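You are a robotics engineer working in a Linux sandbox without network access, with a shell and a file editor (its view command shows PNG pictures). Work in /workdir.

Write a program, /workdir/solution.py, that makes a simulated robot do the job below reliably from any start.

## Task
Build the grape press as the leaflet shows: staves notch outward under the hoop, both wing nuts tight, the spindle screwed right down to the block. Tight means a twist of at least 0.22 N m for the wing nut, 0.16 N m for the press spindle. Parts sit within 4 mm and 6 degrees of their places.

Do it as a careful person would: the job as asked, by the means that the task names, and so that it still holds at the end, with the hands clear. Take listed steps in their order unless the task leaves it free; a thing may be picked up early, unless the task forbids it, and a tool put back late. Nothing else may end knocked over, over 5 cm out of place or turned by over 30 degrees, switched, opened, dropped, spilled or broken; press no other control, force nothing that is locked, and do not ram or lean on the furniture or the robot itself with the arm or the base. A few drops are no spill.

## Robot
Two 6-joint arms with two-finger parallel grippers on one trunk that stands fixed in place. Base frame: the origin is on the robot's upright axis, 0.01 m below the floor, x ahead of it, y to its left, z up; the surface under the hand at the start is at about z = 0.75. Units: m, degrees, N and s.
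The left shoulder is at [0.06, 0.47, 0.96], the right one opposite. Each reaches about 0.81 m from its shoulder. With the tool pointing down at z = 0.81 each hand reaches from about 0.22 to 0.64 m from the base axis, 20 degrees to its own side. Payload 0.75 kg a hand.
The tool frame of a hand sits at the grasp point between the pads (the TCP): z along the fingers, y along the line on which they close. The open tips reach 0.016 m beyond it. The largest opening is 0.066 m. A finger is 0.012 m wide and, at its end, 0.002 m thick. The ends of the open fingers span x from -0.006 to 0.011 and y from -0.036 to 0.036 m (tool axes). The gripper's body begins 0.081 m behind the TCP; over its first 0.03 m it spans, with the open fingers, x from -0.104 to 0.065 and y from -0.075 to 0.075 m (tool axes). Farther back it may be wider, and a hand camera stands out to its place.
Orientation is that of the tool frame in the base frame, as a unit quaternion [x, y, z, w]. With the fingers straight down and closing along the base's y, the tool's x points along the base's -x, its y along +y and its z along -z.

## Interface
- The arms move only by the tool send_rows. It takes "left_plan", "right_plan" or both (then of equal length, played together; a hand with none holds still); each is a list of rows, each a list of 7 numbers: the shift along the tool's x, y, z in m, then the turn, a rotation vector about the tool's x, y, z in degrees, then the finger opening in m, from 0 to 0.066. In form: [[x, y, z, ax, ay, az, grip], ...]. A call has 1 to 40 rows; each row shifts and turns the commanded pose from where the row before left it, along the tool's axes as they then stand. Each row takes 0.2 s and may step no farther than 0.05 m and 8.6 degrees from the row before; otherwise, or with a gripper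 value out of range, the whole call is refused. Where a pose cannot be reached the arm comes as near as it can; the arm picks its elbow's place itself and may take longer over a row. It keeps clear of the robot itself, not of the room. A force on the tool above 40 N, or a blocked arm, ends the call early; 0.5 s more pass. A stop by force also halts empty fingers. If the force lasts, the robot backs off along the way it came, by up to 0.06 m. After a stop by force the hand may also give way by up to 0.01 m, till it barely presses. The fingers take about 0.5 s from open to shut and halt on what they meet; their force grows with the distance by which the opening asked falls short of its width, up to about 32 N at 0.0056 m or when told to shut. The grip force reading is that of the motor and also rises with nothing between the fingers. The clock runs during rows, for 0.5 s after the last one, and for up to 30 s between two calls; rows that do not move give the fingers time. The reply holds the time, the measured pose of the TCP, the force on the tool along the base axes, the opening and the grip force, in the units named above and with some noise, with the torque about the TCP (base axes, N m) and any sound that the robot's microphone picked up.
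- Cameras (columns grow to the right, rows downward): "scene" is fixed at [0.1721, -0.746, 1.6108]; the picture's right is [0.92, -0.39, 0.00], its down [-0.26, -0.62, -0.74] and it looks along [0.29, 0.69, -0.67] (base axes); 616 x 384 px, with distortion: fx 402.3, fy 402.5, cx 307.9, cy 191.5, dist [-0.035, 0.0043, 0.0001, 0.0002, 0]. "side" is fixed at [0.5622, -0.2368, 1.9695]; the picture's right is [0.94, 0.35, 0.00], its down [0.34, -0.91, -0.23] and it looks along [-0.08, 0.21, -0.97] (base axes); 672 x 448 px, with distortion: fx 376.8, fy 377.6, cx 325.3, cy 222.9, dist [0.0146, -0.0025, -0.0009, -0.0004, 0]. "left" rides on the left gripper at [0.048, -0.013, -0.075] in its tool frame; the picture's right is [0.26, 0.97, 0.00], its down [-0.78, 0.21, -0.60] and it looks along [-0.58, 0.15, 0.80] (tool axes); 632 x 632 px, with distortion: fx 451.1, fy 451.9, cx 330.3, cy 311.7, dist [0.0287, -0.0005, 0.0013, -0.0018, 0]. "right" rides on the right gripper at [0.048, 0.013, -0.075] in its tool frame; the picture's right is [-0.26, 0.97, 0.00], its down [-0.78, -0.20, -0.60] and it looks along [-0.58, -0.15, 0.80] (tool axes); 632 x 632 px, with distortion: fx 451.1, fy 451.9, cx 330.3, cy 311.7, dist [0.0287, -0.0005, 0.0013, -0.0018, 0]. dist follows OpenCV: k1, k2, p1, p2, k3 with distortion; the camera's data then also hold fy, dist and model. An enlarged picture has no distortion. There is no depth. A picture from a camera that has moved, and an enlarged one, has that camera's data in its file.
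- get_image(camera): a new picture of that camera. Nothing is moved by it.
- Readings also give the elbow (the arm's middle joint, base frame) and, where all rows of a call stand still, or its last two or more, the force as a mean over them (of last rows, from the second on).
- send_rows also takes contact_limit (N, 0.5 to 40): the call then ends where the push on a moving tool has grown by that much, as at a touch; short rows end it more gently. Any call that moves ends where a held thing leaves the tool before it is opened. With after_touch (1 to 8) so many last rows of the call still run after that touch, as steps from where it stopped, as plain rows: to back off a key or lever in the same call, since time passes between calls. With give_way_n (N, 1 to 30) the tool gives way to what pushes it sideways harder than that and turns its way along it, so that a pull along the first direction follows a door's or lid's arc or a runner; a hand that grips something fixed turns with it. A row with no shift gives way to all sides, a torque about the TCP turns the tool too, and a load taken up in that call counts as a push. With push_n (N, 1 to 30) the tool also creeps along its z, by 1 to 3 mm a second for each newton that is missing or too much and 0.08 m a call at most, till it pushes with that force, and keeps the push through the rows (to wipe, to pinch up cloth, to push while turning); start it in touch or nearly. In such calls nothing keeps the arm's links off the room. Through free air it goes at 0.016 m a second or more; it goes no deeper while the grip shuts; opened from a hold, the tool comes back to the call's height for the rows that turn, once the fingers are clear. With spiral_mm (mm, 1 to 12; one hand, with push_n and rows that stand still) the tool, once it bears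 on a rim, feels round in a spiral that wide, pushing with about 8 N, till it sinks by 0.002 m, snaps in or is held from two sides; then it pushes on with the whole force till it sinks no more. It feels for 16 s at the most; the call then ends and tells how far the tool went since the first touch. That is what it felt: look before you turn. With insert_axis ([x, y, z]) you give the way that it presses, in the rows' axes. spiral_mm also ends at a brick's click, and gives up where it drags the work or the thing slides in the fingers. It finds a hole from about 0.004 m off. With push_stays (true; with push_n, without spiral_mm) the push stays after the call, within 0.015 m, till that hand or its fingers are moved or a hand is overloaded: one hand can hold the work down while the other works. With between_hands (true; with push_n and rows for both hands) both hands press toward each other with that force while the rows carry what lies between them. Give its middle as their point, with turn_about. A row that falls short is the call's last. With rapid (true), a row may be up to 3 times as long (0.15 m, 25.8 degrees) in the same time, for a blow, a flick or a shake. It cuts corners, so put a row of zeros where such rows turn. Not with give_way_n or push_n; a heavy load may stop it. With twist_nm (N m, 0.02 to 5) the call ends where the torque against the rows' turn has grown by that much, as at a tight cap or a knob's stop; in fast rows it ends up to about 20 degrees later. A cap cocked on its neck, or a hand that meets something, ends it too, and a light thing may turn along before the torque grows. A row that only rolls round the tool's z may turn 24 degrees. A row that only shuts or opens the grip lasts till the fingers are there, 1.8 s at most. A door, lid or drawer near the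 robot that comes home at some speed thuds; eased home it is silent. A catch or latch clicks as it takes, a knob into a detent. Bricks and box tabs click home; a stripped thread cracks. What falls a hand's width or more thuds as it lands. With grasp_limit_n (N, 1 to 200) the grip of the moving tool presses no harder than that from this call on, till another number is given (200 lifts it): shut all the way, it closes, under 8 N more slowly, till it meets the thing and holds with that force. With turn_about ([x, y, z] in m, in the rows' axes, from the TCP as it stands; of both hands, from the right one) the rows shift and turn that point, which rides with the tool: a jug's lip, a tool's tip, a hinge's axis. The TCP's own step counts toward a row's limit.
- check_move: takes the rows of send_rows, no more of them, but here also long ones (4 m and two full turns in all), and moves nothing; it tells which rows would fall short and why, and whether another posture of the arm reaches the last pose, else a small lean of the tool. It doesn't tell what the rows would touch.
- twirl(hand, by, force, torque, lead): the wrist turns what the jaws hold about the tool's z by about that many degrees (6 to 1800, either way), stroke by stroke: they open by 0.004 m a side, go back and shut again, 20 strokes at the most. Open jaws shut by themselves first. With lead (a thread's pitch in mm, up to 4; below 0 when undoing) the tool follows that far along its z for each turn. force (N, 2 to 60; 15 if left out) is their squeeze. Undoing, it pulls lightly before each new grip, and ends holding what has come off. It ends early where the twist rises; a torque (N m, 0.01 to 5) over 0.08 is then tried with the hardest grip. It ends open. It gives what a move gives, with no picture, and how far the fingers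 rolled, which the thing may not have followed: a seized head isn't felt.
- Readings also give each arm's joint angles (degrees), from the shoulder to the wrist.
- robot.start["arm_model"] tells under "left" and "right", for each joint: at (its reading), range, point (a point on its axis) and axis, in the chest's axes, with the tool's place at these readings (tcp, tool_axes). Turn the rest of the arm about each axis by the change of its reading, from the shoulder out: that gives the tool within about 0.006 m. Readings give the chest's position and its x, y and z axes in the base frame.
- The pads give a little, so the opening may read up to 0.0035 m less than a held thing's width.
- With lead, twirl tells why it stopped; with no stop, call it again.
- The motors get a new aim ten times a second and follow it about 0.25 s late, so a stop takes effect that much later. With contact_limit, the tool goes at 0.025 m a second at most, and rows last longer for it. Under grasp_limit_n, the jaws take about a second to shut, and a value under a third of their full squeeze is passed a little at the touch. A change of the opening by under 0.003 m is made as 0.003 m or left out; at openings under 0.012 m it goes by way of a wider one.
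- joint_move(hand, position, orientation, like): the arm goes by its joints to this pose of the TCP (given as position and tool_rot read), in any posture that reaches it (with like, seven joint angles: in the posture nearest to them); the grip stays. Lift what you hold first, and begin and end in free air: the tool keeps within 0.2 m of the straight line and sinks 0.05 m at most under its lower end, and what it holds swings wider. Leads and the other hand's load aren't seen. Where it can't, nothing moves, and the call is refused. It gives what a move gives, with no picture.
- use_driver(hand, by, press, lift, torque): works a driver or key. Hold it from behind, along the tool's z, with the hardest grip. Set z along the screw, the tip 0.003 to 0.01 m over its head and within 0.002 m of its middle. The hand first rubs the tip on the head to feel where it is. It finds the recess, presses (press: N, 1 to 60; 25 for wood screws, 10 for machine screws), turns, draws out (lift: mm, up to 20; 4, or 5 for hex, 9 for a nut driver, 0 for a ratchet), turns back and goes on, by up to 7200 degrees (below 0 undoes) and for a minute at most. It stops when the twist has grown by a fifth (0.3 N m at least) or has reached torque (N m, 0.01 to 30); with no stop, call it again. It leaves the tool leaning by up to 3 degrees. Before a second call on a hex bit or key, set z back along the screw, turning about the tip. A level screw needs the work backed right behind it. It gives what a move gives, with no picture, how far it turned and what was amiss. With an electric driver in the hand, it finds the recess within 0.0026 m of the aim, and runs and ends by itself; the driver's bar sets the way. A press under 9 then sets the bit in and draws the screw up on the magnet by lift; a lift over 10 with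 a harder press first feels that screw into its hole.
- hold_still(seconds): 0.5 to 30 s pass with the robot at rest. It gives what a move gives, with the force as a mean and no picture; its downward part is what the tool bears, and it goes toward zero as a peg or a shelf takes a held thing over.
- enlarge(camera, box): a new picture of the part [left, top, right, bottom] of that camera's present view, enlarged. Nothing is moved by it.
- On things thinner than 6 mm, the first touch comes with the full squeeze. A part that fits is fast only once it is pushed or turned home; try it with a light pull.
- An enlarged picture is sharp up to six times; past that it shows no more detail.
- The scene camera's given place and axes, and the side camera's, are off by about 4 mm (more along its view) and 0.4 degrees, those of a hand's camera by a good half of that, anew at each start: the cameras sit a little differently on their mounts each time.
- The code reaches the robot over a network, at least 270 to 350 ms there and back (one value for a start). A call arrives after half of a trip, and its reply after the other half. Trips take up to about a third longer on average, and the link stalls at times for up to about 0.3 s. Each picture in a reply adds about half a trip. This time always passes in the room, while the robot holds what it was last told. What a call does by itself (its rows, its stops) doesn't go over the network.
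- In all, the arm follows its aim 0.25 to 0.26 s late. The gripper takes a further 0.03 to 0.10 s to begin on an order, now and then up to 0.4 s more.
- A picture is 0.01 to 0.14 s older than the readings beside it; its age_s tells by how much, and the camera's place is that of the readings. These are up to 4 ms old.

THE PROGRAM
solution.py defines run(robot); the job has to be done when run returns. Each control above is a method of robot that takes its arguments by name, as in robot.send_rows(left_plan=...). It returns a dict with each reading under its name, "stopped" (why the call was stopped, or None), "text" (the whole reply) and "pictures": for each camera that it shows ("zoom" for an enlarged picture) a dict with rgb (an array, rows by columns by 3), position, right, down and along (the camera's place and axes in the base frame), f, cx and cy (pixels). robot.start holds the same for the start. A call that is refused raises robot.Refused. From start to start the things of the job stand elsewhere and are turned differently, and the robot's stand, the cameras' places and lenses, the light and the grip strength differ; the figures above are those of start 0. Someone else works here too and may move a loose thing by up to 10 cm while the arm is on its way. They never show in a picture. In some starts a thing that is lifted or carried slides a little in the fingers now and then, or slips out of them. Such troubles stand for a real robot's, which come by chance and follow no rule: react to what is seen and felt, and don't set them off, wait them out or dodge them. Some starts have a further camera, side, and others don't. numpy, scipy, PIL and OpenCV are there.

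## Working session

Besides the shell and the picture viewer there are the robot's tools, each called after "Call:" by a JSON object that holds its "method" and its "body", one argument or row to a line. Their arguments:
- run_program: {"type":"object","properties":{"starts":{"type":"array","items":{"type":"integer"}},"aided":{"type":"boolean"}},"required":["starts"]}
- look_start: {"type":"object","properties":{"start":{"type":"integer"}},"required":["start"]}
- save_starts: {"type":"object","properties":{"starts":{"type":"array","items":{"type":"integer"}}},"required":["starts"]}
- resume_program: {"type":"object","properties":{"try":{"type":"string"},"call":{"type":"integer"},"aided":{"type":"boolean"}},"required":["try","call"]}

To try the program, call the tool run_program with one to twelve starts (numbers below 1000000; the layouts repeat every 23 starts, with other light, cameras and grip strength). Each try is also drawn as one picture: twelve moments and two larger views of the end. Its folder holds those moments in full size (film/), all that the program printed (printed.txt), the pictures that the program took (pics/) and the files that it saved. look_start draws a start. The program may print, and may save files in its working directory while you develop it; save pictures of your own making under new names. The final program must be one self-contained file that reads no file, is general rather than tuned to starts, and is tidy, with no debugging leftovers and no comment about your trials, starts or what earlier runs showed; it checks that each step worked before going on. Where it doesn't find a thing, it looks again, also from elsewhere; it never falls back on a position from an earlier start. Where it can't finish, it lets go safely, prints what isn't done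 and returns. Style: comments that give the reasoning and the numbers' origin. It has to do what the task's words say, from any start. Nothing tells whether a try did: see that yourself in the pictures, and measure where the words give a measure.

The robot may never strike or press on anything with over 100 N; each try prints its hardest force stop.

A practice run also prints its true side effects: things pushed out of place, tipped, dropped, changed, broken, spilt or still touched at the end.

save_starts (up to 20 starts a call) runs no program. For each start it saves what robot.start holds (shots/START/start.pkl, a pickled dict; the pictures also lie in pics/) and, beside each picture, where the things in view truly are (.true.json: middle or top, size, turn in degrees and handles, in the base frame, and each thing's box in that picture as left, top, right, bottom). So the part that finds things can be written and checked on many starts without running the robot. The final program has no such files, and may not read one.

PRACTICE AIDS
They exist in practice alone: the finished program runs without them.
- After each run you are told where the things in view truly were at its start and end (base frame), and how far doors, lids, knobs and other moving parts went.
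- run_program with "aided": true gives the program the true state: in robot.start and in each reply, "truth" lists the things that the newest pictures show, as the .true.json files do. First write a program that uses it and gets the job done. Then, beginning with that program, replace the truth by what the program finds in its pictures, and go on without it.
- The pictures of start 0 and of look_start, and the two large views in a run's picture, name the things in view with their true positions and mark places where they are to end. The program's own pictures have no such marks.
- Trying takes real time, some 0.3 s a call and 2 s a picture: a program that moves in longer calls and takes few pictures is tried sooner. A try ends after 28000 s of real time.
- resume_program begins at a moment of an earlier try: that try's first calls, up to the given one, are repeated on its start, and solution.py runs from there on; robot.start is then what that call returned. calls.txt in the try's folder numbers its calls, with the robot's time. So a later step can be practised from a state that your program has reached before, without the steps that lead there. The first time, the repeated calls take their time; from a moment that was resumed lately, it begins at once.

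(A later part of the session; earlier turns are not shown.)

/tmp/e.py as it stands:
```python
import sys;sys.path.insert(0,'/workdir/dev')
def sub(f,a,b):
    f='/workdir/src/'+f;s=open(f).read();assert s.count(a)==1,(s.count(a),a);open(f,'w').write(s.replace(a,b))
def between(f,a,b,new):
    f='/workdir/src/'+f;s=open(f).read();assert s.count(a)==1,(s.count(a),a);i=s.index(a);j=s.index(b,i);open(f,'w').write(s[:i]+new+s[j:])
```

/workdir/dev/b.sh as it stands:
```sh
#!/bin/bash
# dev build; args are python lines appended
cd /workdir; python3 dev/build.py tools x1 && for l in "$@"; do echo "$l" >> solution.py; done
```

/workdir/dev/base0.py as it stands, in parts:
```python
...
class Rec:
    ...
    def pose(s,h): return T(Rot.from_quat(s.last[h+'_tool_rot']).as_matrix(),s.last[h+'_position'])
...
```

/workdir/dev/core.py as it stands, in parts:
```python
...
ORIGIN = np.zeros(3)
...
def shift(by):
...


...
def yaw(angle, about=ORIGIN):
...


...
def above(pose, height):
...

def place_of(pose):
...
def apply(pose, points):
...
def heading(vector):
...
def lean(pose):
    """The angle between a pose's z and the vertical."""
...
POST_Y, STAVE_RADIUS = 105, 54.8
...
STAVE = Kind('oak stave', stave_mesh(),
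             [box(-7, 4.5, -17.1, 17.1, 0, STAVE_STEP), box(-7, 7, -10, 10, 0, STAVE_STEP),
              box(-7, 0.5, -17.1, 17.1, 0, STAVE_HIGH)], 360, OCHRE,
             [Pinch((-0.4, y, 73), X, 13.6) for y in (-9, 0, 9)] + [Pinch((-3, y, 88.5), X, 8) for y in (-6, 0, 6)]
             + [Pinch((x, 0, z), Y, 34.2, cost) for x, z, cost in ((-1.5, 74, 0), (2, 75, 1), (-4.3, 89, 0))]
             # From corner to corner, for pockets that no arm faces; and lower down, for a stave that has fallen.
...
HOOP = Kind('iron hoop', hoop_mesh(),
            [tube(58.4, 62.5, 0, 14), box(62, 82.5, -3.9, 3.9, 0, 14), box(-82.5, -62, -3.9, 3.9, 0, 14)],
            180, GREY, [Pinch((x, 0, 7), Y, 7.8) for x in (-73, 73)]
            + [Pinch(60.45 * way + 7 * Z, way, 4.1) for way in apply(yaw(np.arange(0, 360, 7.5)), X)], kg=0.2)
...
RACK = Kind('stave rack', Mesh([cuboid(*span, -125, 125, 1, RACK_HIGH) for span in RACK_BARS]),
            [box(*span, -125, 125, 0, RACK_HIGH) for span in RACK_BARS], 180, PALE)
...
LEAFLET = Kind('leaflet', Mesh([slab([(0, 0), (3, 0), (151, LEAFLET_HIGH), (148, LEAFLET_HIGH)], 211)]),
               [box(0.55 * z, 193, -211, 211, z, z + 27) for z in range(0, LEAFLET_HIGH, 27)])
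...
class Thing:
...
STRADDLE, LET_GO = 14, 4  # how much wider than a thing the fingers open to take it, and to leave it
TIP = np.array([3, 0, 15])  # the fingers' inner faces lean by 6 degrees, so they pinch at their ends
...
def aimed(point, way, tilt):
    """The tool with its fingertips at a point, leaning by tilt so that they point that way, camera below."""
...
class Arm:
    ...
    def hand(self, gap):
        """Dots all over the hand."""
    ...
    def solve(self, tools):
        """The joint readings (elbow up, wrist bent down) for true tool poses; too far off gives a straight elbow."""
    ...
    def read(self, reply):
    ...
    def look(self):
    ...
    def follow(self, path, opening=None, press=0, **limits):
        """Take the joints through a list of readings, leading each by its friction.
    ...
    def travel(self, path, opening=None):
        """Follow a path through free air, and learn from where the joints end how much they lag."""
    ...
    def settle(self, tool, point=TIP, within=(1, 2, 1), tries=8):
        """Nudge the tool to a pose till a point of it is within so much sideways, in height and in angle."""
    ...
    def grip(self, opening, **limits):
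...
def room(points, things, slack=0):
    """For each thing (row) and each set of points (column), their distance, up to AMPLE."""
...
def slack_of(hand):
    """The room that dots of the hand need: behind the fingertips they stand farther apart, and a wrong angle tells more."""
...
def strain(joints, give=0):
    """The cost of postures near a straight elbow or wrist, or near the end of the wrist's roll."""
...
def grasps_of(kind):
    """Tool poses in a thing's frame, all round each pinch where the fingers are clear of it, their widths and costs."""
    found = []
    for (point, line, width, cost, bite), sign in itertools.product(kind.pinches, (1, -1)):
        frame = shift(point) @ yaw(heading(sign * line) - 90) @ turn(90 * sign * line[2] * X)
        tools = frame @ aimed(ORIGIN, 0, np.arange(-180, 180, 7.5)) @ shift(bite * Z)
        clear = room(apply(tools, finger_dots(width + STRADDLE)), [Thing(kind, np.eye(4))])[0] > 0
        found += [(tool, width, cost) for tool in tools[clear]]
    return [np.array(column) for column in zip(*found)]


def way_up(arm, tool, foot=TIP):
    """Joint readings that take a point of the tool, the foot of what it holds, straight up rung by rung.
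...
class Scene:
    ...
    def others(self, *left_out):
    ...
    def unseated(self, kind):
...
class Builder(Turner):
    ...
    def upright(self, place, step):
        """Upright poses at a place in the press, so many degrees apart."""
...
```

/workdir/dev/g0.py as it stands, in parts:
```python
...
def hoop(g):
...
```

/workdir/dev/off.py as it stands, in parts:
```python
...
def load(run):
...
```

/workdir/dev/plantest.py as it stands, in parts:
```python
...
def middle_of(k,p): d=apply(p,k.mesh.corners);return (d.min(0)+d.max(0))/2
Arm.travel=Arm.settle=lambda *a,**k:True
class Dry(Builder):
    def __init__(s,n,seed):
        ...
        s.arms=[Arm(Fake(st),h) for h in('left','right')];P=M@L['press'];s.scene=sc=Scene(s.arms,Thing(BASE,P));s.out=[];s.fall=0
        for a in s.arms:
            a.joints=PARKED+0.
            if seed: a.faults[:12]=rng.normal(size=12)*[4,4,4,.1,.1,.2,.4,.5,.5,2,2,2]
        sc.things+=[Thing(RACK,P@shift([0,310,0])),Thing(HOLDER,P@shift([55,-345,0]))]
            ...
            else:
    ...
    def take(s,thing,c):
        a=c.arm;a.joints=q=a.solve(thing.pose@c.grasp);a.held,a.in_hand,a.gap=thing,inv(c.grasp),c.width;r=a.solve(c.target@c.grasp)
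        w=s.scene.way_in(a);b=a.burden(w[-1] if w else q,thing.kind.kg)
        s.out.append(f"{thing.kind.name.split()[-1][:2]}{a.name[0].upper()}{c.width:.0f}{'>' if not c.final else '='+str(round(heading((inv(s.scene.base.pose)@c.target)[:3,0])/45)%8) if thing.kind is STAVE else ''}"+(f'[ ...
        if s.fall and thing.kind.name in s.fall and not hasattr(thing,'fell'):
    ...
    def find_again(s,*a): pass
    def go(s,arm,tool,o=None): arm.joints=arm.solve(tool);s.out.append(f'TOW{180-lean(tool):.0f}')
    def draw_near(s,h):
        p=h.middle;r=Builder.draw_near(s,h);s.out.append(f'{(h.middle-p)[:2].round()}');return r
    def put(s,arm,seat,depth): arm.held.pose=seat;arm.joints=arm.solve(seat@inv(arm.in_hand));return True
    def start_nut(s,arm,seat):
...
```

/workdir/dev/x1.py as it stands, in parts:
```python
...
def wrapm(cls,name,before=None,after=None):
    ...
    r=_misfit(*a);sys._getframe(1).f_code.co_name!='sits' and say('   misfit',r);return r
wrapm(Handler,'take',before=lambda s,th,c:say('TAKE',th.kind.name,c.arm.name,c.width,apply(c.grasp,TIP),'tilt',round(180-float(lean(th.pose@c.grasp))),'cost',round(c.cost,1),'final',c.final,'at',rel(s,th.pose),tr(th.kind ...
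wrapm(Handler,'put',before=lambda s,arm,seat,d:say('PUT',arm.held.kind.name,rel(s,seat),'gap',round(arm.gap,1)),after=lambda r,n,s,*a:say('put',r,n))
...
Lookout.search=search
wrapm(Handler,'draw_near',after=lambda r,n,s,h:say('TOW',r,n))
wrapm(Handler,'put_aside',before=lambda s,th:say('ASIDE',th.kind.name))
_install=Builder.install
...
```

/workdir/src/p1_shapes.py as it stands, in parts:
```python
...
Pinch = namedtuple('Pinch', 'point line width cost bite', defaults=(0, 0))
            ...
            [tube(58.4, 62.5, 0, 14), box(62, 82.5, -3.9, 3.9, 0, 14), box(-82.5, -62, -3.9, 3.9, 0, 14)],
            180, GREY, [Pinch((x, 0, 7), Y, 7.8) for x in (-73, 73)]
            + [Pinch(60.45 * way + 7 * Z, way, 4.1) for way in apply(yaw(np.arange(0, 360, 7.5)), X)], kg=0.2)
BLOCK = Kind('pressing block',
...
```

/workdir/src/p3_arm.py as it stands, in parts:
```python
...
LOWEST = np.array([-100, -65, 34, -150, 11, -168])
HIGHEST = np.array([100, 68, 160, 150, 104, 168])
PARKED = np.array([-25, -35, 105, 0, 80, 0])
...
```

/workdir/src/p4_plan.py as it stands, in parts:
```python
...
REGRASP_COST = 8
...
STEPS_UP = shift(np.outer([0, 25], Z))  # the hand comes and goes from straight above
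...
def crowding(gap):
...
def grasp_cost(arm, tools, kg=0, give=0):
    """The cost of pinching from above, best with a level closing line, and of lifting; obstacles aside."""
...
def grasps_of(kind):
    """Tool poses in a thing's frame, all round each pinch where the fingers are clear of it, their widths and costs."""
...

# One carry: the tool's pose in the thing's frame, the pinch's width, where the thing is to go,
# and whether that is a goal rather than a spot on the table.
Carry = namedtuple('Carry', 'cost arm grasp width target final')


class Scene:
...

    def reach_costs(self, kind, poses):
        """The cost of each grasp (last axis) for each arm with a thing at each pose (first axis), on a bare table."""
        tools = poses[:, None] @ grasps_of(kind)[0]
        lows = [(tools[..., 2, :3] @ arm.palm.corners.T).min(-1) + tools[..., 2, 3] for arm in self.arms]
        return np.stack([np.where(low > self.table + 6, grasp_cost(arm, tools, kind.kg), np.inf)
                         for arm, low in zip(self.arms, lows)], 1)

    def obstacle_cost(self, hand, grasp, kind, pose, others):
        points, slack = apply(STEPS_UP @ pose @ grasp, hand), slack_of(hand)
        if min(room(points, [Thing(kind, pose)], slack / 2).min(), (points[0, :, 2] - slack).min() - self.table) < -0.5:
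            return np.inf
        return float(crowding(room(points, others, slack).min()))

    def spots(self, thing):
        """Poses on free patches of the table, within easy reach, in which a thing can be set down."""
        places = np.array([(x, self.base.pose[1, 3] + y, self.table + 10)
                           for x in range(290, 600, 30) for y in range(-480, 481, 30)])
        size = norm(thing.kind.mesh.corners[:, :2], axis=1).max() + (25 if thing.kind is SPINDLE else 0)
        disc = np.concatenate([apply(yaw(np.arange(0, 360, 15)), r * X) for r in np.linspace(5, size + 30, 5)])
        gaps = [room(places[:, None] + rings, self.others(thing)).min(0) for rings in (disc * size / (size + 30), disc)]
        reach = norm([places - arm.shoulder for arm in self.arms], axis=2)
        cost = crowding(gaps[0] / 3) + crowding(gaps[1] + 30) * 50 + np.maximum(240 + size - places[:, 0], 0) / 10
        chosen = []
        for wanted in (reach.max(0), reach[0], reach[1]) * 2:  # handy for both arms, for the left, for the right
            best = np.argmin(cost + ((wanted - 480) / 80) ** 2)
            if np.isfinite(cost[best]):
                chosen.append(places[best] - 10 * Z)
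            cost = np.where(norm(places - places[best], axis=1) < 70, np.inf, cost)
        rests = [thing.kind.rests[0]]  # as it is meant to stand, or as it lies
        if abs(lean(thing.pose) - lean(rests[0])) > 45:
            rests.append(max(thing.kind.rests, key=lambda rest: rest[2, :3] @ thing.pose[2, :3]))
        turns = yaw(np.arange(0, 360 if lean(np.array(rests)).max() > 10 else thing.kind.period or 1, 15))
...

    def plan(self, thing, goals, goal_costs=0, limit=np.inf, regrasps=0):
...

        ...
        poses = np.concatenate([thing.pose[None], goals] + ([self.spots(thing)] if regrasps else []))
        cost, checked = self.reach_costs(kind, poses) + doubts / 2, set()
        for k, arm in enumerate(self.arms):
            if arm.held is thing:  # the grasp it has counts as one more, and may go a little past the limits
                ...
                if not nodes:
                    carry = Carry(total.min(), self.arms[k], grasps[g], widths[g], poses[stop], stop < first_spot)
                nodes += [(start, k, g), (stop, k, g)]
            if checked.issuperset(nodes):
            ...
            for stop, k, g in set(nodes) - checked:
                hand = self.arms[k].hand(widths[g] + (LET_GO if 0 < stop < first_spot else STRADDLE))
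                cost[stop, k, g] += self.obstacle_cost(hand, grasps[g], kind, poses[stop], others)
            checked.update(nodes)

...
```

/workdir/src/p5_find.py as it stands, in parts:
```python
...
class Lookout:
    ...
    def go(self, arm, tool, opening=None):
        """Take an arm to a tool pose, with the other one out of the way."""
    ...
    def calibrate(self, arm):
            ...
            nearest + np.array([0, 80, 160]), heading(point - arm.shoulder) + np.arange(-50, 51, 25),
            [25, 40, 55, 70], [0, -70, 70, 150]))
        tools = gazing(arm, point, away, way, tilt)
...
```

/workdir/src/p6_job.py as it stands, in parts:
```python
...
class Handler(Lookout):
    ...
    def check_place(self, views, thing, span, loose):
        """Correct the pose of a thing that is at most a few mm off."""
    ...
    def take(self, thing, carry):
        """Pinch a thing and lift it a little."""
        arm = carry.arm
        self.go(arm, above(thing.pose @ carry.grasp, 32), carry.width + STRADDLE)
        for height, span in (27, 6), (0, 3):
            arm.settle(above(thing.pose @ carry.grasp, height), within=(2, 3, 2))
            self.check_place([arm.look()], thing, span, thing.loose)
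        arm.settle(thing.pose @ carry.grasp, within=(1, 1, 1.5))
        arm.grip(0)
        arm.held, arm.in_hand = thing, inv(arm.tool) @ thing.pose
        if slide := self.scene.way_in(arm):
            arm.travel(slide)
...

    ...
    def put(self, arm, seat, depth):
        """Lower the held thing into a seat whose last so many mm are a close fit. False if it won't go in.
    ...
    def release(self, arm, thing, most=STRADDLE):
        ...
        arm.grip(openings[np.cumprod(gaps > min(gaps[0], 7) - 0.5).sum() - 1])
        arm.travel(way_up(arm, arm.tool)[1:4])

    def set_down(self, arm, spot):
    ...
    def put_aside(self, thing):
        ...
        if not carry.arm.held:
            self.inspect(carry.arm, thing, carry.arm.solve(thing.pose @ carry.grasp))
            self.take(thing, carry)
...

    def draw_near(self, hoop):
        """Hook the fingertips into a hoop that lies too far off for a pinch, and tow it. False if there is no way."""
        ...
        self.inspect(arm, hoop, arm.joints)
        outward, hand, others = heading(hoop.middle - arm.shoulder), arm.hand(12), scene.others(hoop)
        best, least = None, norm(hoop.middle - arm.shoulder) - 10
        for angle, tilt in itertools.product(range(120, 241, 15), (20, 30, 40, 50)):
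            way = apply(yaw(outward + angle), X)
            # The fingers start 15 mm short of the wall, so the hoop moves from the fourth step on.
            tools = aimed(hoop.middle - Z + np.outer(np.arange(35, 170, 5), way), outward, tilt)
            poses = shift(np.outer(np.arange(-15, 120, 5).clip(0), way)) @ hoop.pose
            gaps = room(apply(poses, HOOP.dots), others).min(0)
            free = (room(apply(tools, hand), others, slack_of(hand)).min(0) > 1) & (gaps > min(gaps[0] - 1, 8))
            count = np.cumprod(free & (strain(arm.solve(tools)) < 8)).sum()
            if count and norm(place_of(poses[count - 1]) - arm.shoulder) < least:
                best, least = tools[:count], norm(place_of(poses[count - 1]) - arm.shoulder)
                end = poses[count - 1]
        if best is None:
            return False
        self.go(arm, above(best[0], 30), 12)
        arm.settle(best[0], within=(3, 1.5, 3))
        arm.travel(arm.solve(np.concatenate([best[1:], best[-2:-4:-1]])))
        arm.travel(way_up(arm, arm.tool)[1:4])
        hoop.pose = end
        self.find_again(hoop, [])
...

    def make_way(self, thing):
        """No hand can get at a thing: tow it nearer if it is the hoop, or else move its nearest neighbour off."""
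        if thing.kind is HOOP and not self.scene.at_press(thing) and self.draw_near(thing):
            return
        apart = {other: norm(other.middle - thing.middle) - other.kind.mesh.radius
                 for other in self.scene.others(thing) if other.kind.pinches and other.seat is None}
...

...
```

```bash
cd /workdir; cat > dev/t2.py <<'E'
from off import *
L=pickle.load(open('layouts.pkl','rb'));S=pickle.load(open('stands.pkl','rb'));D={};R={}
for n in list(range(23))+[23,25,26,72,30,82,41,43,44,67]:
    for t in L[n%23]['things']:
        p=apply(S[n],np.array(t['centre'])*1000);D.setdefault(t['name'],[]).append((round(min(norm(p[:2]-[60,s*470]) for s in(1,-1))),n))
        if n<23: R.setdefault(t['name'],[]).append(apply(inv(L[n]['press']),np.array(t['centre'])*1000)[:2])
for k,v in D.items(): print(k,sorted(v)[:2],sorted(v)[-6:],np.min(R[k],0).round(),np.max(R[k],0).round())
E
dev/py t2.py
```

```text
oak stave [(261, 13), (261, 25)] [(721, 7), (727, 23), (734, 23), (739, 43), (750, 20), (790, 30)] [-262.   88.] [214. 543.]
iron hoop [(553, 5), (620, 9)] [(711, 82), (729, 30), (746, 72), (747, 2), (749, 18), (793, 26)] [136. 228.] [211. 348.]
pressing plate [(198, 8), (260, 10)] [(556, 26), (585, 72), (630, 3), (641, 67), (661, 44), (685, 21)] [-271. -483.] [145.   7.]
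pressing block [(398, 8), (466, 6)] [(639, 2), (684, 13), (688, 25), (701, 43), (708, 82), (760, 20)] [-118. -261.] [159. -90.]
press beam [(350, 6), (509, 41)] [(704, 15), (706, 2), (712, 9), (714, 11), (718, 25), (746, 20)] [ -63. -521.] [ 251. -234.]
wing nut [(228, 67), (237, 3)] [(489, 5), (529, 6), (536, 15), (539, 1), (544, 43), (590, 20)] [-259. -496.] [  46. -175.]
press spindle [(414, 22), (435, 14)] [(610, 5), (611, 43), (624, 11), (626, 18), (634, 41), (662, 20)] [ -35. -387.] [ 106. -231.]
leaflet [(813, 4)] [(813, 4)] [247.   6.] [247.   6.]
copper coil [(542, 18), (619, 41)] [(542, 18), (619, 41), (701, 14)] [ -70. 1046.] [ -60. 1050.]
```

```bash
cd /workdir; cat > /tmp/a.py <<'E'
exec(open('/tmp/e.py').read())
between('p6_job.py','''        outward, hand, others = heading(hoop.middle''','''        arm.travel(way_up(arm, arm.tool)[1:4])
        hoop.pose = end''','''        outward, hand, others = heading(hoop.middle - arm.shoulder), arm.hand(12), scene.others(hoop)
        best, least = None, norm(hoop.middle - arm.shoulder) - 10
        for angle, tilt in itertools.product(range(120, 241, 15), range(20, 56, 5)):
            steps = shift(np.outer(np.arange(30) * 4, apply(yaw(outward + angle), X)))
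            tools = steps @ steps[6] @ aimed(hoop.middle + Z, outward, tilt)
            # The fingers come down two steps short of touching the wall; from there on the hoop goes along.
            touch = (room(apply(tools, hand), [hoop])[0] < 0.5).argmax()
            tools, poses = tools[max(touch - 3, 0):], steps[np.arange(-3, 27).clip(0)] @ hoop.pose
            gaps = room(apply(poses[:len(tools)], HOOP.dots), others).min(0)
            free = (room(apply(tools, hand), others, slack_of(hand)).min(0) > 1) & (gaps > min(gaps[0] - 1, 8))
            count = np.cumprod(free & (strain(arm.solve(tools)) < 10)).sum()
            # The steeper the fingers, the less they tend to ride up the wall.
            if count and (worth := norm(place_of(poses[count - 1]) - arm.shoulder) + (tilt - 55) / 5) < least:
                best, least, end = tools[:count], worth, poses[count - 1]
        if best is None:
            return False
        self.go(arm, above(best[0], 30), 12)
        arm.settle(best[0], within=(3, 1.5, 3))
        arm.follow(arm.solve(np.concatenate([best[1:], best[-2:-5:-1]])), press=1)
''')
sub('p5_find.py','[25, 40, 55, 70], [0, -70, 70, 150]','[15, 25, 40, 55], [0, -70, 70, 150]')
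E
python3 /tmp/a.py; python3 dev/build.py; (dev/py plantest.py H 0 26 72 2 18 > /tmp/o0 2>&1 & dev/py plantest.py H 1 26 72 2 18 > /tmp/o1 2>&1; wait); cat /tmp/o0 /tmp/o1
```

```text
26 [ 471. -295.] 2s [0. 0.] **no hand **
Traceback (most recent call last):
  File "/workdir/dev/plantest.py", line 56, in <module>
    if c in w: f();continue
               ~^^
  File "/workdir/dev/core.py", line 1937, in slip_on_hoop
    self.install(HOOP, self.upright((POCKET_FLOOR + STAVE_STEP) * Z, 180), STAVE_HIGH - STAVE_STEP)
    ~~~~~~~~~~~~^^^^^^^^^^^^^^^^^^^^^^^^^^^^^^^^^^^^^^^^^^^^^^^^^^^^^^^^^^^^^^^^^^^^^^^^^^^^^^^^^^^
  File "/workdir/dev/core.py", line 1894, in install
    carry = self.fetch(kind, seats, seat_costs)
  File "/workdir/dev/core.py", line 1694, in fetch
    self.make_way(thing)
    ~~~~~~~~~~~~~^^^^^^^
  File "/workdir/dev/core.py", line 1668, in make_way
    if thing.kind is HOOP and not self.scene.at_press(thing) and self.draw_near(thing):
                                                                 ~~~~~~~~~~~~~~^^^^^^^
  File "/workdir/dev/plantest.py", line 39, in draw_near
    p=h.middle;r=Builder.draw_near(s,h);s.out.append(f'{(h.middle-p)[:2].round()}');return r
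                 ~~~~~~~~~~~~~~~~~^^^^^
  File "/workdir/dev/core.py", line 1660, in draw_near
    arm.follow(arm.solve(np.concatenate([best[1:], best[-2:-5:-1]])), press=1)
    ~~~~~~~~~~^^^^^^^^^^^^^^^^^^^^^^^^^^^^^^^^^^^^^^^^^^^^^^^^^^^^^^^^^^^^^^^^
  File "/workdir/dev/core.py", line 879, in follow
    return self.send(self.nominal(np.array(commands + [before + lead])), opening, **limits)
           ~~~~~~~~~^^^^^^^^^^^^^^^^^^^^^^^^^^^^^^^^^^^^^^^^^^^^^^^^^^^^^^^^^^^^^^^^^^^^^^^
  File "/workdir/dev/core.py", line 845, in send
    self.read(self.robot.send_rows(**{f'{self.name}_plan': rows[first:first + 40]}, **limits))
              ^^^^^^^^^^^^^^^^^^^^
AttributeError: 'Fake' object has no attribute 'send_rows'
26 [ 471. -295.] 2s [0. 0.] **no hand **
Traceback (most recent call last):
  File "/workdir/dev/plantest.py", line 56, in <module>
    if c in w: f();continue
               ~^^
  File "/workdir/dev/core.py", line 1937, in slip_on_hoop
    self.install(HOOP, self.upright((POCKET_FLOOR + STAVE_STEP) * Z, 180), STAVE_HIGH - STAVE_STEP)
    ~~~~~~~~~~~~^^^^^^^^^^^^^^^^^^^^^^^^^^^^^^^^^^^^^^^^^^^^^^^^^^^^^^^^^^^^^^^^^^^^^^^^^^^^^^^^^^^
  File "/workdir/dev/core.py", line 1894, in install
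    carry = self.fetch(kind, seats, seat_costs)
  File "/workdir/dev/core.py", line 1694, in fetch
    self.make_way(thing)
    ~~~~~~~~~~~~~^^^^^^^
  File "/workdir/dev/core.py", line 1668, in make_way
    if thing.kind is HOOP and not self.scene.at_press(thing) and self.draw_near(thing):
                                                                 ~~~~~~~~~~~~~~^^^^^^^
  File "/workdir/dev/plantest.py", line 39, in draw_near
    p=h.middle;r=Builder.draw_near(s,h);s.out.append(f'{(h.middle-p)[:2].round()}');return r
                 ~~~~~~~~~~~~~~~~~^^^^^
  File "/workdir/dev/core.py", line 1660, in draw_near
    arm.follow(arm.solve(np.concatenate([best[1:], best[-2:-5:-1]])), press=1)
    ~~~~~~~~~~^^^^^^^^^^^^^^^^^^^^^^^^^^^^^^^^^^^^^^^^^^^^^^^^^^^^^^^^^^^^^^^^
  File "/workdir/dev/core.py", line 879, in follow
    return self.send(self.nominal(np.array(commands + [before + lead])), opening, **limits)
           ~~~~~~~~~^^^^^^^^^^^^^^^^^^^^^^^^^^^^^^^^^^^^^^^^^^^^^^^^^^^^^^^^^^^^^^^^^^^^^^^
  File "/workdir/dev/core.py", line 845, in send
    self.read(self.robot.send_rows(**{f'{self.name}_plan': rows[first:first + 40]}, **limits))
              ^^^^^^^^^^^^^^^^^^^^
AttributeError: 'Fake' object has no attribute 'send_rows'
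```

```bash
cd /workdir; sed -i 's/^Arm.travel=Arm.settle=/Arm.travel=Arm.follow=Arm.settle=/' dev/plantest.py; cat > dev/t2.py <<'E'
from plantest import *
j=Dry(26,0);scene=j.scene;P=scene.base.pose
for th,p in zip(scene.unseated(STAVE),j.upright(36*Z,45)@shift(STAVE_RADIUS*X)): th.pose=th.seat=p
hoop=scene.unseated(HOOP)[0];print(hoop.middle,heading(hoop.pose[:3,0]),[(t.kind.name,t.middle) for t in scene.things if t.kind in(RACK,LEAFLET)])
for arm in j.arms:
  outward, hand, others = heading(hoop.middle - arm.shoulder), arm.hand(12), scene.others(hoop)
  for angle, tilt in itertools.product((165,180,195), range(45, 61, 5)):
    steps = shift(np.outer(np.arange(30) * 4, apply(yaw(outward + angle), X)))
    tools = steps @ steps[6] @ aimed(hoop.middle + Z, outward, tilt)
    touch = (room(apply(tools, hand), [hoop])[0] < 0.5).argmax()
    tools, poses = tools[max(touch - 3, 0):], steps[np.arange(-3, 27).clip(0)] @ hoop.pose
    gaps = room(apply(poses[:len(tools)], HOOP.dots), others).min(0);r=room(apply(tools, hand), others, slack_of(hand))
    print(arm.name,angle,tilt,touch,'elb',arm.solve(tools)[0,2].round(),'hand',r.min(0)[:20:4].round(),others[r.min(1).argmin()].kind.name,'hoop',gaps[:28:4].round(),'low',(apply(tools[0],hand)[:,2].min()-scene.table).round())
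E
dev/py t2.py
```

```text
[702.05   3.74 751.  ] 76.99333324717173 [('stave rack', array([493.54,  13.95, 753.5 ])), ('leaflet', array([ 747.45, -365.28,  878.  ]))]
left 165 45 4 elb 11.0 hand [16.  8.  2.  2.  3.] stave rack hoop [25. 25. 25. 25. 25. 25. 24.] low 3.0
left 165 50 3 elb 11.0 hand [10.  4. -4. -7. -7.] stave rack hoop [25. 25. 25. 25. 25. 25. 24.] low 3.0
left 165 55 3 elb 24.0 hand [  3.  -4.  -8. -12. -10.] stave rack hoop [25. 25. 25. 25. 25. 25. 24.] low 3.0
left 165 60 0 elb 34.0 hand [  2.  -9.  -9. -10. -13.] stave rack hoop [25. 25. 25. 25. 25. 25. 24.] low -2.0
left 180 45 5 elb 11.0 hand [10.  2.  2.  2.  2.] stave rack hoop [25. 25. 25. 25. 25. 23. 10.] low 3.0
left 180 50 3 elb 11.0 hand [ 8. -2. -7. -7. -7.] stave rack hoop [25. 25. 25. 25. 25. 23. 10.] low 3.0
left 180 55 3 elb 26.0 hand [ -1.  -4. -11.  -9. -13.] stave rack hoop [25. 25. 25. 25. 25. 23. 10.] low 3.0
left 180 60 0 elb 35.0 hand [ -2. -12. -10. -14. -15.] stave rack hoop [25. 25. 25. 25. 25. 23. 10.] low -2.0
left 195 45 4 elb 11.0 hand [10.  2.  2.  2.  2.] stave rack hoop [25. 25. 25. 25. 25. 16.  1.] low 3.0
left 195 50 3 elb 11.0 hand [ 7. -4. -7. -7. -7.] stave rack hoop [25. 25. 25. 25. 25. 16.  1.] low 3.0
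left 195 55 3 elb 24.0 hand [ -3.  -8. -12. -11. -14.] stave rack hoop [25. 25. 25. 25. 25. 16.  1.] low 3.0
left 195 60 0 elb 34.0 hand [ -4.  -9.  -9. -15. -15.] stave rack hoop [25. 25. 25. 25. 25. 16.  1.] low -2.0
right 165 45 4 elb 11.0 hand [17.  6.  2.  2.  2.] stave rack hoop [25. 25. 25. 25. 25. 20.  5.] low 3.0
right 165 50 3 elb 11.0 hand [12.  2. -7. -7. -7.] stave rack hoop [25. 25. 25. 25. 25. 20.  5.] low 3.0
right 165 55 3 elb 11.0 hand [  6.  -4. -11. -11. -13.] stave rack hoop [25. 25. 25. 25. 25. 20.  5.] low 3.0
right 165 60 0 elb 29.0 hand [  6.  -9. -12. -10. -15.] stave rack hoop [25. 25. 25. 25. 25. 20.  5.] low -2.0
right 180 45 5 elb 11.0 hand [18.  8.  2.  2.  1.] press base hoop [25. 25. 25. 25. 25. 25. 17.] low 3.0
right 180 50 3 elb 11.0 hand [15.  7. -3. -7. -7.] press base hoop [25. 25. 25. 25. 25. 25. 17.] low 3.0
right 180 55 3 elb 16.0 hand [ 10.  -2.  -5. -11. -12.] stave rack hoop [25. 25. 25. 25. 25. 25. 17.] low 3.0
right 180 60 0 elb 30.0 hand [  9.  -3. -11. -10. -11.] stave rack hoop [25. 25. 25. 25. 25. 25. 17.] low -2.0
right 195 45 4 elb 11.0 hand [25. 18. 11.  4.  2.] press base hoop [25. 25. 25. 25. 25. 25. 25.] low 3.0
right 195 50 3 elb 11.0 hand [19. 12.  7. -2. -7.] press base hoop [25. 25. 25. 25. 25. 25. 25.] low 3.0
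right 195 55 3 elb 11.0 hand [ 14.   5.  -3.  -4. -11.] press base hoop [25. 25. 25. 25. 25. 25. 25.] low 3.0
right 195 60 0 elb 29.0 hand [ 14.   5.  -4. -11. -11.] press base hoop [25. 25. 25. 25. 25. 25. 25.] low -2.0
```

```bash
cd /workdir; cp src/p6_job.py /tmp/p6_with_tow.py; cat > /tmp/a.py <<'E'
exec(open('/tmp/e.py').read())
between('p6_job.py','''    def draw_near(self, hoop):''','''        apart = {other:''','''    def make_way(self, thing):
        """No hand can get at a thing: move its nearest neighbour off."""
''')
sub('p6_job.py','''        arm = carry.arm
        self.go(arm, above(thing.pose @ carry.grasp, 32), carry.width + STRADDLE)
        for height, span in (27, 6), (0, 3):
            arm.settle(above(thing.pose @ carry.grasp, height), within=(2, 3, 2))
            self.check_place([arm.look()], thing, span, thing.loose)
        arm.settle(thing.pose @ carry.grasp, within=(1, 1, 1.5))
        arm.grip(0)
        arm.held, arm.in_hand = thing, inv(arm.tool) @ thing.pose
''','''        arm, swivel = carry.arm, inv(thing.pose) @ carry.start
        grasp = swivel @ carry.grasp
        self.go(arm, above(thing.pose @ grasp, 32), carry.opening)
        for height, span in (27, 6), (0, 3):
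            arm.settle(above(thing.pose @ grasp, height), within=(2, 3, 2))
            self.check_place([arm.look()], thing, span, thing.loose)
        arm.settle(thing.pose @ grasp, within=(1, 1, 1.5))
        arm.grip(0)
        arm.held, arm.in_hand = thing, inv(arm.tool) @ thing.pose @ swivel
''')
sub('p4_plan.py','''# One carry: the tool's pose in the thing's frame, the pinch's width, where the thing is to go,
# and whether that is a goal rather than a spot on the table.
Carry = namedtuple('Carry', 'cost arm grasp width target final')
''','''# One carry: the tool's pose in the thing's frame, the opening to come with, the thing's pose once
# it is pinched, where it is to go, and whether that is a goal rather than a spot on the table.
Carry = namedtuple('Carry', 'cost arm grasp opening start target final')
''')
between('p4_plan.py','''    def reach_costs(self, kind, poses):''','''    def spots(self, thing):''','''    def reach_costs(self, kind, poses):
        """The cost of each grasp (last axis) for each arm with a thing at each pose (first axis), on a bare table.

        In place of a pose there may be a row of them, one for each grasp.
        """
        tools = poses.reshape(len(poses), -1, 4, 4) @ grasps_of(kind)[0]
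        lows = [(tools[..., 2, :3] @ arm.palm.corners.T).min(-1) + tools[..., 2, 3] for arm in self.arms]
        return np.stack([np.where(low > self.table + 6, grasp_cost(arm, tools, kind.kg), np.inf)
                         for arm, low in zip(self.arms, lows)], 1)

    def first_pinches(self, thing):
        """For each arm and grasp: the cost of taking a thing where it is, its pose after that, and the opening.

        A thin part that no hand can face squarely is pinched askew, and then swivels to fit the fingers.
        """
        grasps, widths, _ = grasps_of(thing.kind)
        tips, angles = apply(thing.pose @ grasps, TIP), np.arange(-40, 41, 10)
        poses = shift(tips) @ yaw(angles)[:, None] @ shift(-tips) @ thing.pose
        askew = np.where(widths < 15, REGRASP_COST + abs(angles[:, None, None]) / 4, np.inf)
        askew[angles == 0] = 0
        costs = self.reach_costs(thing.kind, poses) + askew
        best = costs.argmin(0)
        return costs.min(0), poses[best, np.arange(len(grasps))], widths + STRADDLE + 0.7 * abs(angles[best])

    def obstacle_cost(self, hand, tool, thing, others):
        points, slack = apply(STEPS_UP @ tool, hand), slack_of(hand)
        if min(room(points, [thing], slack / 2).min(), (points[0, :, 2] - slack).min() - self.table) < -0.5:
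            return np.inf
        return float(crowding(room(points, others, slack).min()))

''')
sub('p4_plan.py','''        cost, checked = self.reach_costs(kind, poses) + doubts / 2, set()
''','''        first, starts, openings = self.first_pinches(thing)
        cost, checked = np.concatenate([first[None], self.reach_costs(kind, poses[1:])]) + doubts / 2, set()
''')
sub('p4_plan.py','''                    carry = Carry(total.min(), self.arms[k], grasps[g], widths[g], poses[stop], stop < first_spot)
''','''                    way_on = (None, None) if self.arms[k].held else (openings[k, g], starts[k, g])
                    carry = Carry(total.min(), self.arms[k], grasps[g], *way_on, poses[stop], stop < first_spot)
''')
sub('p4_plan.py','''                hand = self.arms[k].hand(widths[g] + (LET_GO if 0 < stop < first_spot else STRADDLE))
                cost[stop, k, g] += self.obstacle_cost(hand, grasps[g], kind, poses[stop], others)
''','''                pose, opening = poses[stop], widths[g] + (LET_GO if stop < first_spot else STRADDLE)
                if stop == 0:
                    pose, opening = carry.start, carry.opening
                    before, after = room(apply(np.array([thing.pose, pose]), kind.dots), others).T
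                    if (after < np.minimum(before - 0.5, 3)).any():  # it would swivel into something
                        cost[0, k, g] = np.inf
                cost[stop, k, g] += self.obstacle_cost(self.arms[k].hand(opening), pose @ grasps[g],
                                                       Thing(kind, poses[stop]), others)
''')
E
python3 /tmp/a.py; sed -i 's/carry.arm.solve(thing.pose @ carry.grasp)/carry.arm.solve(carry.start @ carry.grasp)/' src/p6_job.py; python3 dev/build.py
python3 - <<'E'
import re
s=open('/workdir/dev/plantest.py').read()
i=s.index("    def go(s,arm");j=s.index("    def put(s,arm")
s=s[:i]+s[j:]
s=s.replace("a=c.arm;a.joints=q=a.solve(thing.pose@c.grasp);","a=c.arm;sw=round(heading((c.start@inv(thing.pose))[:3,0]));width=c.opening-STRADDLE-.7*abs(sw);a.joints=q=a.solve(c.start@c.grasp);").replace("c.width","width").replace("+(f'[e{q[2]","+(f'~{sw}' if sw else '')+(f'[e{q[2]")
open('/workdir/dev/plantest.py','w').write(s)
s=open('/workdir/dev/x1.py').read()
s=s.replace("c.width,","round(c.opening-STRADDLE,1),'swivel',round(heading((c.start@inv(th.pose))[:3,0])),").replace("wrapm(Handler,'draw_near',after=lambda r,n,s,h:say('TOW',r,n))\n","")
open('/workdir/dev/x1.py','w').write(s)
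E
cat dev/sum.sh; (dev/py plantest.py H 0 26 72 2 18 30 82 > /tmp/o0 2>&1 & (dev/py plantest.py H 1 26 72 2 18; dev/py plantest.py H 2 26 72 2 18;dev/py plantest.py H 3 26 72 2 18) > /tmp/o1 2>&1; wait); tail -n 12 /tmp/o0 /tmp/o1
```

```text
#!/bin/bash
/workdir/dev/tr.sh $1 ${2:-0} ${3:-99999} 200 | grep -E "TAKE|put |LOST|FOUND|SLIDE|TOW|ASIDE|END|START|!" | sed -E '/FOUND/!s/\(\[.*//; s/oak stave/st/; s/send_rows stopped in//; s/; the comm.*//; s/ \(the readings.*//; s/TAKE //; s/(\.[0-9]{2})[0-9]+/\1/g' | cut -c1-130 | awk '/put True/{printf " >%s", $4; next} /passed its limit/{printf " F";next} {printf "\n%s", $0}'; echo
==> /tmp/o0 <==
26 [ 471. -295.] 1s **no hand **
72 [ 478. -196.] 10s hoL4>~-10 hoR8
2 [ 548. -132.] 10s hoL4>~-20[e48] hoR8
18 [ 551. -140.] 13s hoL4>~-20[e49] hoR8
30 [585. -42.] 2s hoL8> hoR8
82 [549. -73.] 5s hoL4> hoR8

==> /tmp/o1 <==
26 [ 471. -295.] 1s **no hand **
72 [ 478. -196.] 9s hoL4>~-10 hoR8
2 [ 548. -132.] 10s hoL4>~-30[e45] hoR8
18 [ 551. -140.] 12s hoL4>~-20 hoR8
26 [ 471. -295.] 2s **no hand **
72 [ 478. -196.] 7s hoL4> hoR8
2 [ 548. -132.] 11s hoL4>~-20[e49] hoR8
18 [ 551. -140.] 13s hoL4> hoR8
26 [ 471. -295.] 1s **no hand **
72 [ 478. -196.] 9s hoL4>~-10 hoR8
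2 [ 548. -132.] 11s hoL4>~-10[e47] hoR8
18 [ 551. -140.] 11s hoL4>~-30[e46] hoR8
```

```bash
cd /workdir; cat > dev/t2.py <<'E'
from plantest import *
j=Dry(26,0);scene=j.scene;P=scene.base.pose
for th,p in zip(scene.unseated(STAVE),j.upright(36*Z,45)@shift(STAVE_RADIUS*X)): th.pose=th.seat=p
thing=hoop=scene.unseated(HOOP)[0];others=scene.others(hoop)
grasps, widths, _ = grasps_of(thing.kind)
tips, angles = apply(thing.pose @ grasps, TIP), np.arange(-60, 61, 10)
poses = shift(tips) @ yaw(angles)[:, None] @ shift(-tips) @ thing.pose
costs = scene.reach_costs(thing.kind, poses)
for a,k,g in np.argwhere(np.isfinite(costs)):
    arm=j.arms[k];tool=poses[a,g]@grasps[g];hand=arm.hand(widths[g]+STRADDLE+.7*abs(angles[a]));pts=apply(STEPS_UP@tool,hand);r=room(pts,others,slack_of(hand)).min(1);r2=room(apply(poses[a,g],HOOP.dots)[None],others).min(1)
    print(arm.name,angles[a],widths[g],'tilt',round(180-lean(tool)),'cost',costs[a,k,g].round(),'elb',arm.solve(tool)[2].round(),'self',room(pts,[hoop],slack_of(hand)/2).min().round(1),'tab',((pts[0,:,2]-slack_of(hand)).min()-scene.table).round(1),others[r.argmin()].kind.name,r.min().round(),'|',others[r2.argmin()].kind.name,r2.min().round())
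E
dev/py t2.py
```

```text
(no output)
```

```bash
cd /workdir; python3 -c "
import pickle
s=pickle.load(open('shots/26/start.pkl','rb'));m=s['arm_model']['right'];print([j['range'] for j in m['joints']] if 'joints' in m else m)"; grep -l "check_move" runs/*/calls.txt | head; python3 - <<'E'
import pickle,glob,numpy as np
best=[]
for f in glob.glob('/workdir/runs/02[5-9]*/log.pkl'):
    try: L=pickle.load(open(f,'rb'))
    except Exception: continue
    q=[x[2][h+'_joint angles'] for x in L for h in('left','right') if h+'_joint angles' in x[2]]
    q=np.array(q);best.append((f.split('/')[-2],q[:,1].max(),q[:,3].min()))
print(best)
E
```

```text
{'at': [24.32, -5.84, 0.0, 90.92, 0.04, 95.52, 24.24], 'range': [[-175.0, 175.0], [-104.0, 70.0], [0.0, 0.0], [2.0, 178.0], [-175.0, 175.0], [-105.0, 126.0], [-175.0, 175.0]], 'point': [[0.06, -0.47, -0.0481], [0.06, -0.47, 0.0], [0.06, -0.47, 0.0], [0.0862, -0.4582, 0.3045], [0.2678, -0.3761, 0.3217], [0.3586, -0.3351, 0.3302], [0.3575, -0.3355, 0.2255]], 'axis': [[0.0, 0.0, 1.0], [-0.4118, 0.9113, 0.0], [0.0, 0.0, 0.0], [-0.4118, 0.9113, 0.0], [0.9079, 0.4103, 0.0858], [-0.4119, 0.9112, 0.0007], [-0.0099, -0.0037, -0.9999]], 'slides': [False, False, False, False, False, False, False], 'tcp': [0.3567, -0.3358, 0.1305], 'tool_axes': [[-1.0, -0.0006, 0.0091], [-0.0007, 1.0, -0.0037], [-0.0091, -0.0037, -1.0]]}
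runs/004_start0/calls.txt
runs/027_start0/calls.txt
runs/030_start0/calls.txt
[('026_start0', np.float64(57.8), np.float64(16.7)), ('025_start2', np.float64(29.5), np.float64(57.0)), ('026_start3', np.float64(61.4), np.float64(27.0)), ('029_start2', np.float64(55.6), np.float64(35.7)), ('026_start1', np.float64(64.4), np.float64(38.8)), ('029_start6', np.float64(62.6), np.float64(40.1)), ('029_start3', np.float64(56.7), np.float64(26.2)), ('028_start5', np.float64(54.0), np.float64(36.2)), ('029_start0', np.float64(63.4), np.float64(11.2)), ('025_start5', np.float64(32.5), np.float64(56.0)), ('025_start18', np.float64(31.2), np.float64(53.7)), ('026_start5', np.float64(60.5), np.float64(31.2)), ('025_start11', np.float64(36.6), np.float64(48.1)), ('029_start20', np.float64(64.2), np.float64(44.1)), ('025_start3', np.float64(36.2), np.float64(48.0)), ('025_start20', np.float64(34.8), np.float64(48.5))]
```

```bash
cd /workdir; cat > /tmp/a.py <<'E'
exec(open('/tmp/e.py').read())
sub('p3_arm.py','HIGHEST = np.array([100, 68,','HIGHEST = np.array([100, 69.5,')
sub('p1_shapes.py','''[Pinch((x, 0, 7), Y, 7.8) for x in (-73, 73)]
''','''[Pinch((side * x, 0, 7), Y, 7.8, cost) for side in (-1, 1) for x, cost in ((73, 0), (77, 8))]
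''')
E
python3 /tmp/a.py; python3 dev/build.py; dev/py t2.py; for s in 0 1 2 3; do dev/py plantest.py H $s 26; done
```

```text
left -60 4.1 tilt 52 cost 11.0 elb 46.0 self -2.3 tab 2.1 stave rack 0.0 | stave rack 5.0
left -60 4.1 tilt 52 cost 9.0 elb 48.0 self -2.3 tab 2.1 stave rack -9.0 | stave rack 5.0
left -60 4.1 tilt 52 cost 9.0 elb 46.0 self -2.3 tab 2.1 stave rack -12.0 | stave rack 7.0
right -50 7.8 tilt 52 cost 10.0 elb 46.0 self -2.1 tab 2.1 stave rack 9.0 | press base 25.0
right -40 7.8 tilt 52 cost 10.0 elb 46.0 self -2.0 tab 2.1 leaflet 9.0 | press base 25.0
left 60 4.1 tilt 52 cost 9.0 elb 46.0 self -2.3 tab 2.1 stave rack -12.0 | press base 25.0
left 60 4.1 tilt 52 cost 9.0 elb 48.0 self -2.3 tab 2.1 stave rack -9.0 | press base 25.0
left 60 4.1 tilt 52 cost 11.0 elb 46.0 self -2.3 tab 2.1 stave rack -9.0 | press base 25.0
26 [ 471. -295.] 1s **no hand **
26 [ 471. -295.] 1s **no hand **
26 [ 471. -295.] 1s **no hand **
26 [ 471. -295.] 3s hoR8~-30[e47][b3.7]
```

```bash
cd /workdir; cat > /tmp/a.py <<'E'
exec(open('/tmp/e.py').read())
sub('p1_shapes.py','''[Pinch((side * x, 0, 7), Y, 7.8, cost) for side in (-1, 1) for x, cost in ((73, 0), (77, 8))]
''','''[Pinch((side * x, 0, z), Y, 7.8, cost) for side in (-1, 1) for x, z, cost in ((73, 7, 0), (76, 9, 8))]
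''')
sub('p4_plan.py','''the cost of taking a thing where it is, its pose after that, and the opening.''','''the cost of taking a thing where it is, and its pose once it is pinched.''')
sub('p4_plan.py','''        best = costs.argmin(0)
        return costs.min(0), poses[best, np.arange(len(grasps))], widths + STRADDLE + 0.7 * abs(angles[best])
''','''        return costs.min(0), poses[costs.argmin(0), np.arange(len(grasps))]
''')
sub('p4_plan.py','''        first, starts, openings = self.first_pinches(thing)
''','''        first, starts = self.first_pinches(thing)
''')
sub('p4_plan.py','''                    way_on = (None, None) if self.arms[k].held else (openings[k, g], starts[k, g])
                    carry = Carry(total.min(), self.arms[k], grasps[g], *way_on, poses[stop], stop < first_spot)
''','''                    carry = Carry(total.min(), self.arms[k], grasps[g], widths[g],
                                  thing.pose if self.arms[k].held else starts[k, g], poses[stop], stop < first_spot)
''')
sub('p4_plan.py','''                    pose, opening = carry.start, carry.opening
''','''                    pose, opening = carry.start, straddle(thing, carry)
''')
sub('p4_plan.py','''# One carry: the tool's pose in the thing's frame, the opening to come with, the thing's pose once
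# it is pinched, where it is to go, and whether that is a goal rather than a spot on the table.
Carry = namedtuple('Carry', 'cost arm grasp opening start target final')
''','''# One carry: the tool's pose in the thing's frame, the pinch's width, the thing's pose once it is
# pinched, where it is to go, and whether that is a goal rather than a spot on the table.
Carry = namedtuple('Carry', 'cost arm grasp width start target final')


def straddle(thing, carry):
    """The opening with which the fingers come down round a thing; where they stand askew to it, a wider one."""
    if np.allclose(carry.start, thing.pose):
        return carry.width + STRADDLE
    openings = carry.width + STRADDLE + np.arange(0, 40, 4)
    gaps = room(apply(carry.start @ carry.grasp, list(map(finger_dots, openings))), [thing])[0]
    return openings[(gaps >= min(gaps.max(), 5)).argmax()]
''')
sub('p6_job.py','carry.opening)','straddle(thing, carry))')
E
python3 /tmp/a.py; python3 dev/build.py; sed -i 's/width=c.opening-STRADDLE-.7\*abs(sw)/width=c.width/' dev/plantest.py; sed -i 's/round(c.opening-STRADDLE,1),/c.width,/' dev/x1.py; (for s in 0 1 2 3 4 5 6 7; do dev/py plantest.py H $s 26; done;  for s in 1 2 3; do dev/py plantest.py H $s 2 18; done) > /tmp/o0 2>&1 &  dev/py plantest.py s 0 30 > /tmp/o1 2>&1; wait; cat /tmp/o0 /tmp/o1
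```

```text
26 [ 471. -295.] 4s hoR8~-40[e46][b3.8]
26 [ 471. -295.] 2s **no hand **
26 [ 471. -295.] 2s **no hand **
26 [ 471. -295.] 4s hoR8~-40[e49][b3.7]
26 [ 471. -295.] 3s hoR8~-40[e45][b3.8]
26 [ 471. -295.] 2s **no hand **
26 [ 471. -295.] 3s hoR8~-40[e46][b3.8]
26 [ 471. -295.] 2s **no hand **
2 [ 548. -132.] 10s hoL4>~-10[e46] hoR8
18 [ 551. -140.] 18s hoL4>[e48] hoR8
2 [ 548. -132.] 14s hoL4>~-10[e45] hoR8
18 [ 551. -140.] 16s hoL4> hoR8
2 [ 548. -132.] 13s hoL4>~-10[e47] hoR8
18 [ 551. -140.] 13s hoL4>~-20[e44] hoR8
30 [585. -42.] 204s stL34> stR34=0 stL14=2[E48] stL14> stR8=6 stL14> stR34=1 stL8=5 stL34=4[E45] stL34=3 **no hand **
```

```bash
cd /workdir; cat > /tmp/a.py <<'E'
exec(open('/tmp/e.py').read())
sub('p4_plan.py','''        tools = frame @ aimed(ORIGIN, 0, np.arange(-180, 180, 7.5)) @ shift(bite * Z)
''','''        step = 2.5 if cost >= REGRASP_COST else 7.5  # a last resort serves where reach is tight
        tools = frame @ aimed(ORIGIN, 0, np.arange(-180, 180, step)) @ shift(bite * Z)
''')
E
python3 /tmp/a.py; python3 dev/build.py; sed -i 's/\[4,4,4,.1,.1,.2,/[1,1,1,.1,.1,.2,/' dev/plantest.py; (for s in 0 1 2 3 ; do dev/py plantest.py H $s 26; done) > /tmp/o0 2>&1 &  (for s in 4 5 6 7 ; do dev/py plantest.py H $s 26; done) > /tmp/o1 2>&1; wait; cat /tmp/o0 /tmp/o1; dev/b.sh "HASTY=False"; python3 -m pyflakes dev/core.py 2>/dev/null | head
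```

```text
26 [ 471. -295.] 3s hoR8~-40[e46][b3.8]
26 [ 471. -295.] 2s **no hand **
26 [ 471. -295.] 1s **no hand **
26 [ 471. -295.] 3s hoR8~-40[e47][b3.8]
26 [ 471. -295.] 3s hoR8~-40[e49][b3.7]
26 [ 471. -295.] 3s hoR8~-40[e45][b3.8]
26 [ 471. -295.] 3s hoR8~-40[e45][b3.8]
26 [ 471. -295.] 1s **no hand **
```

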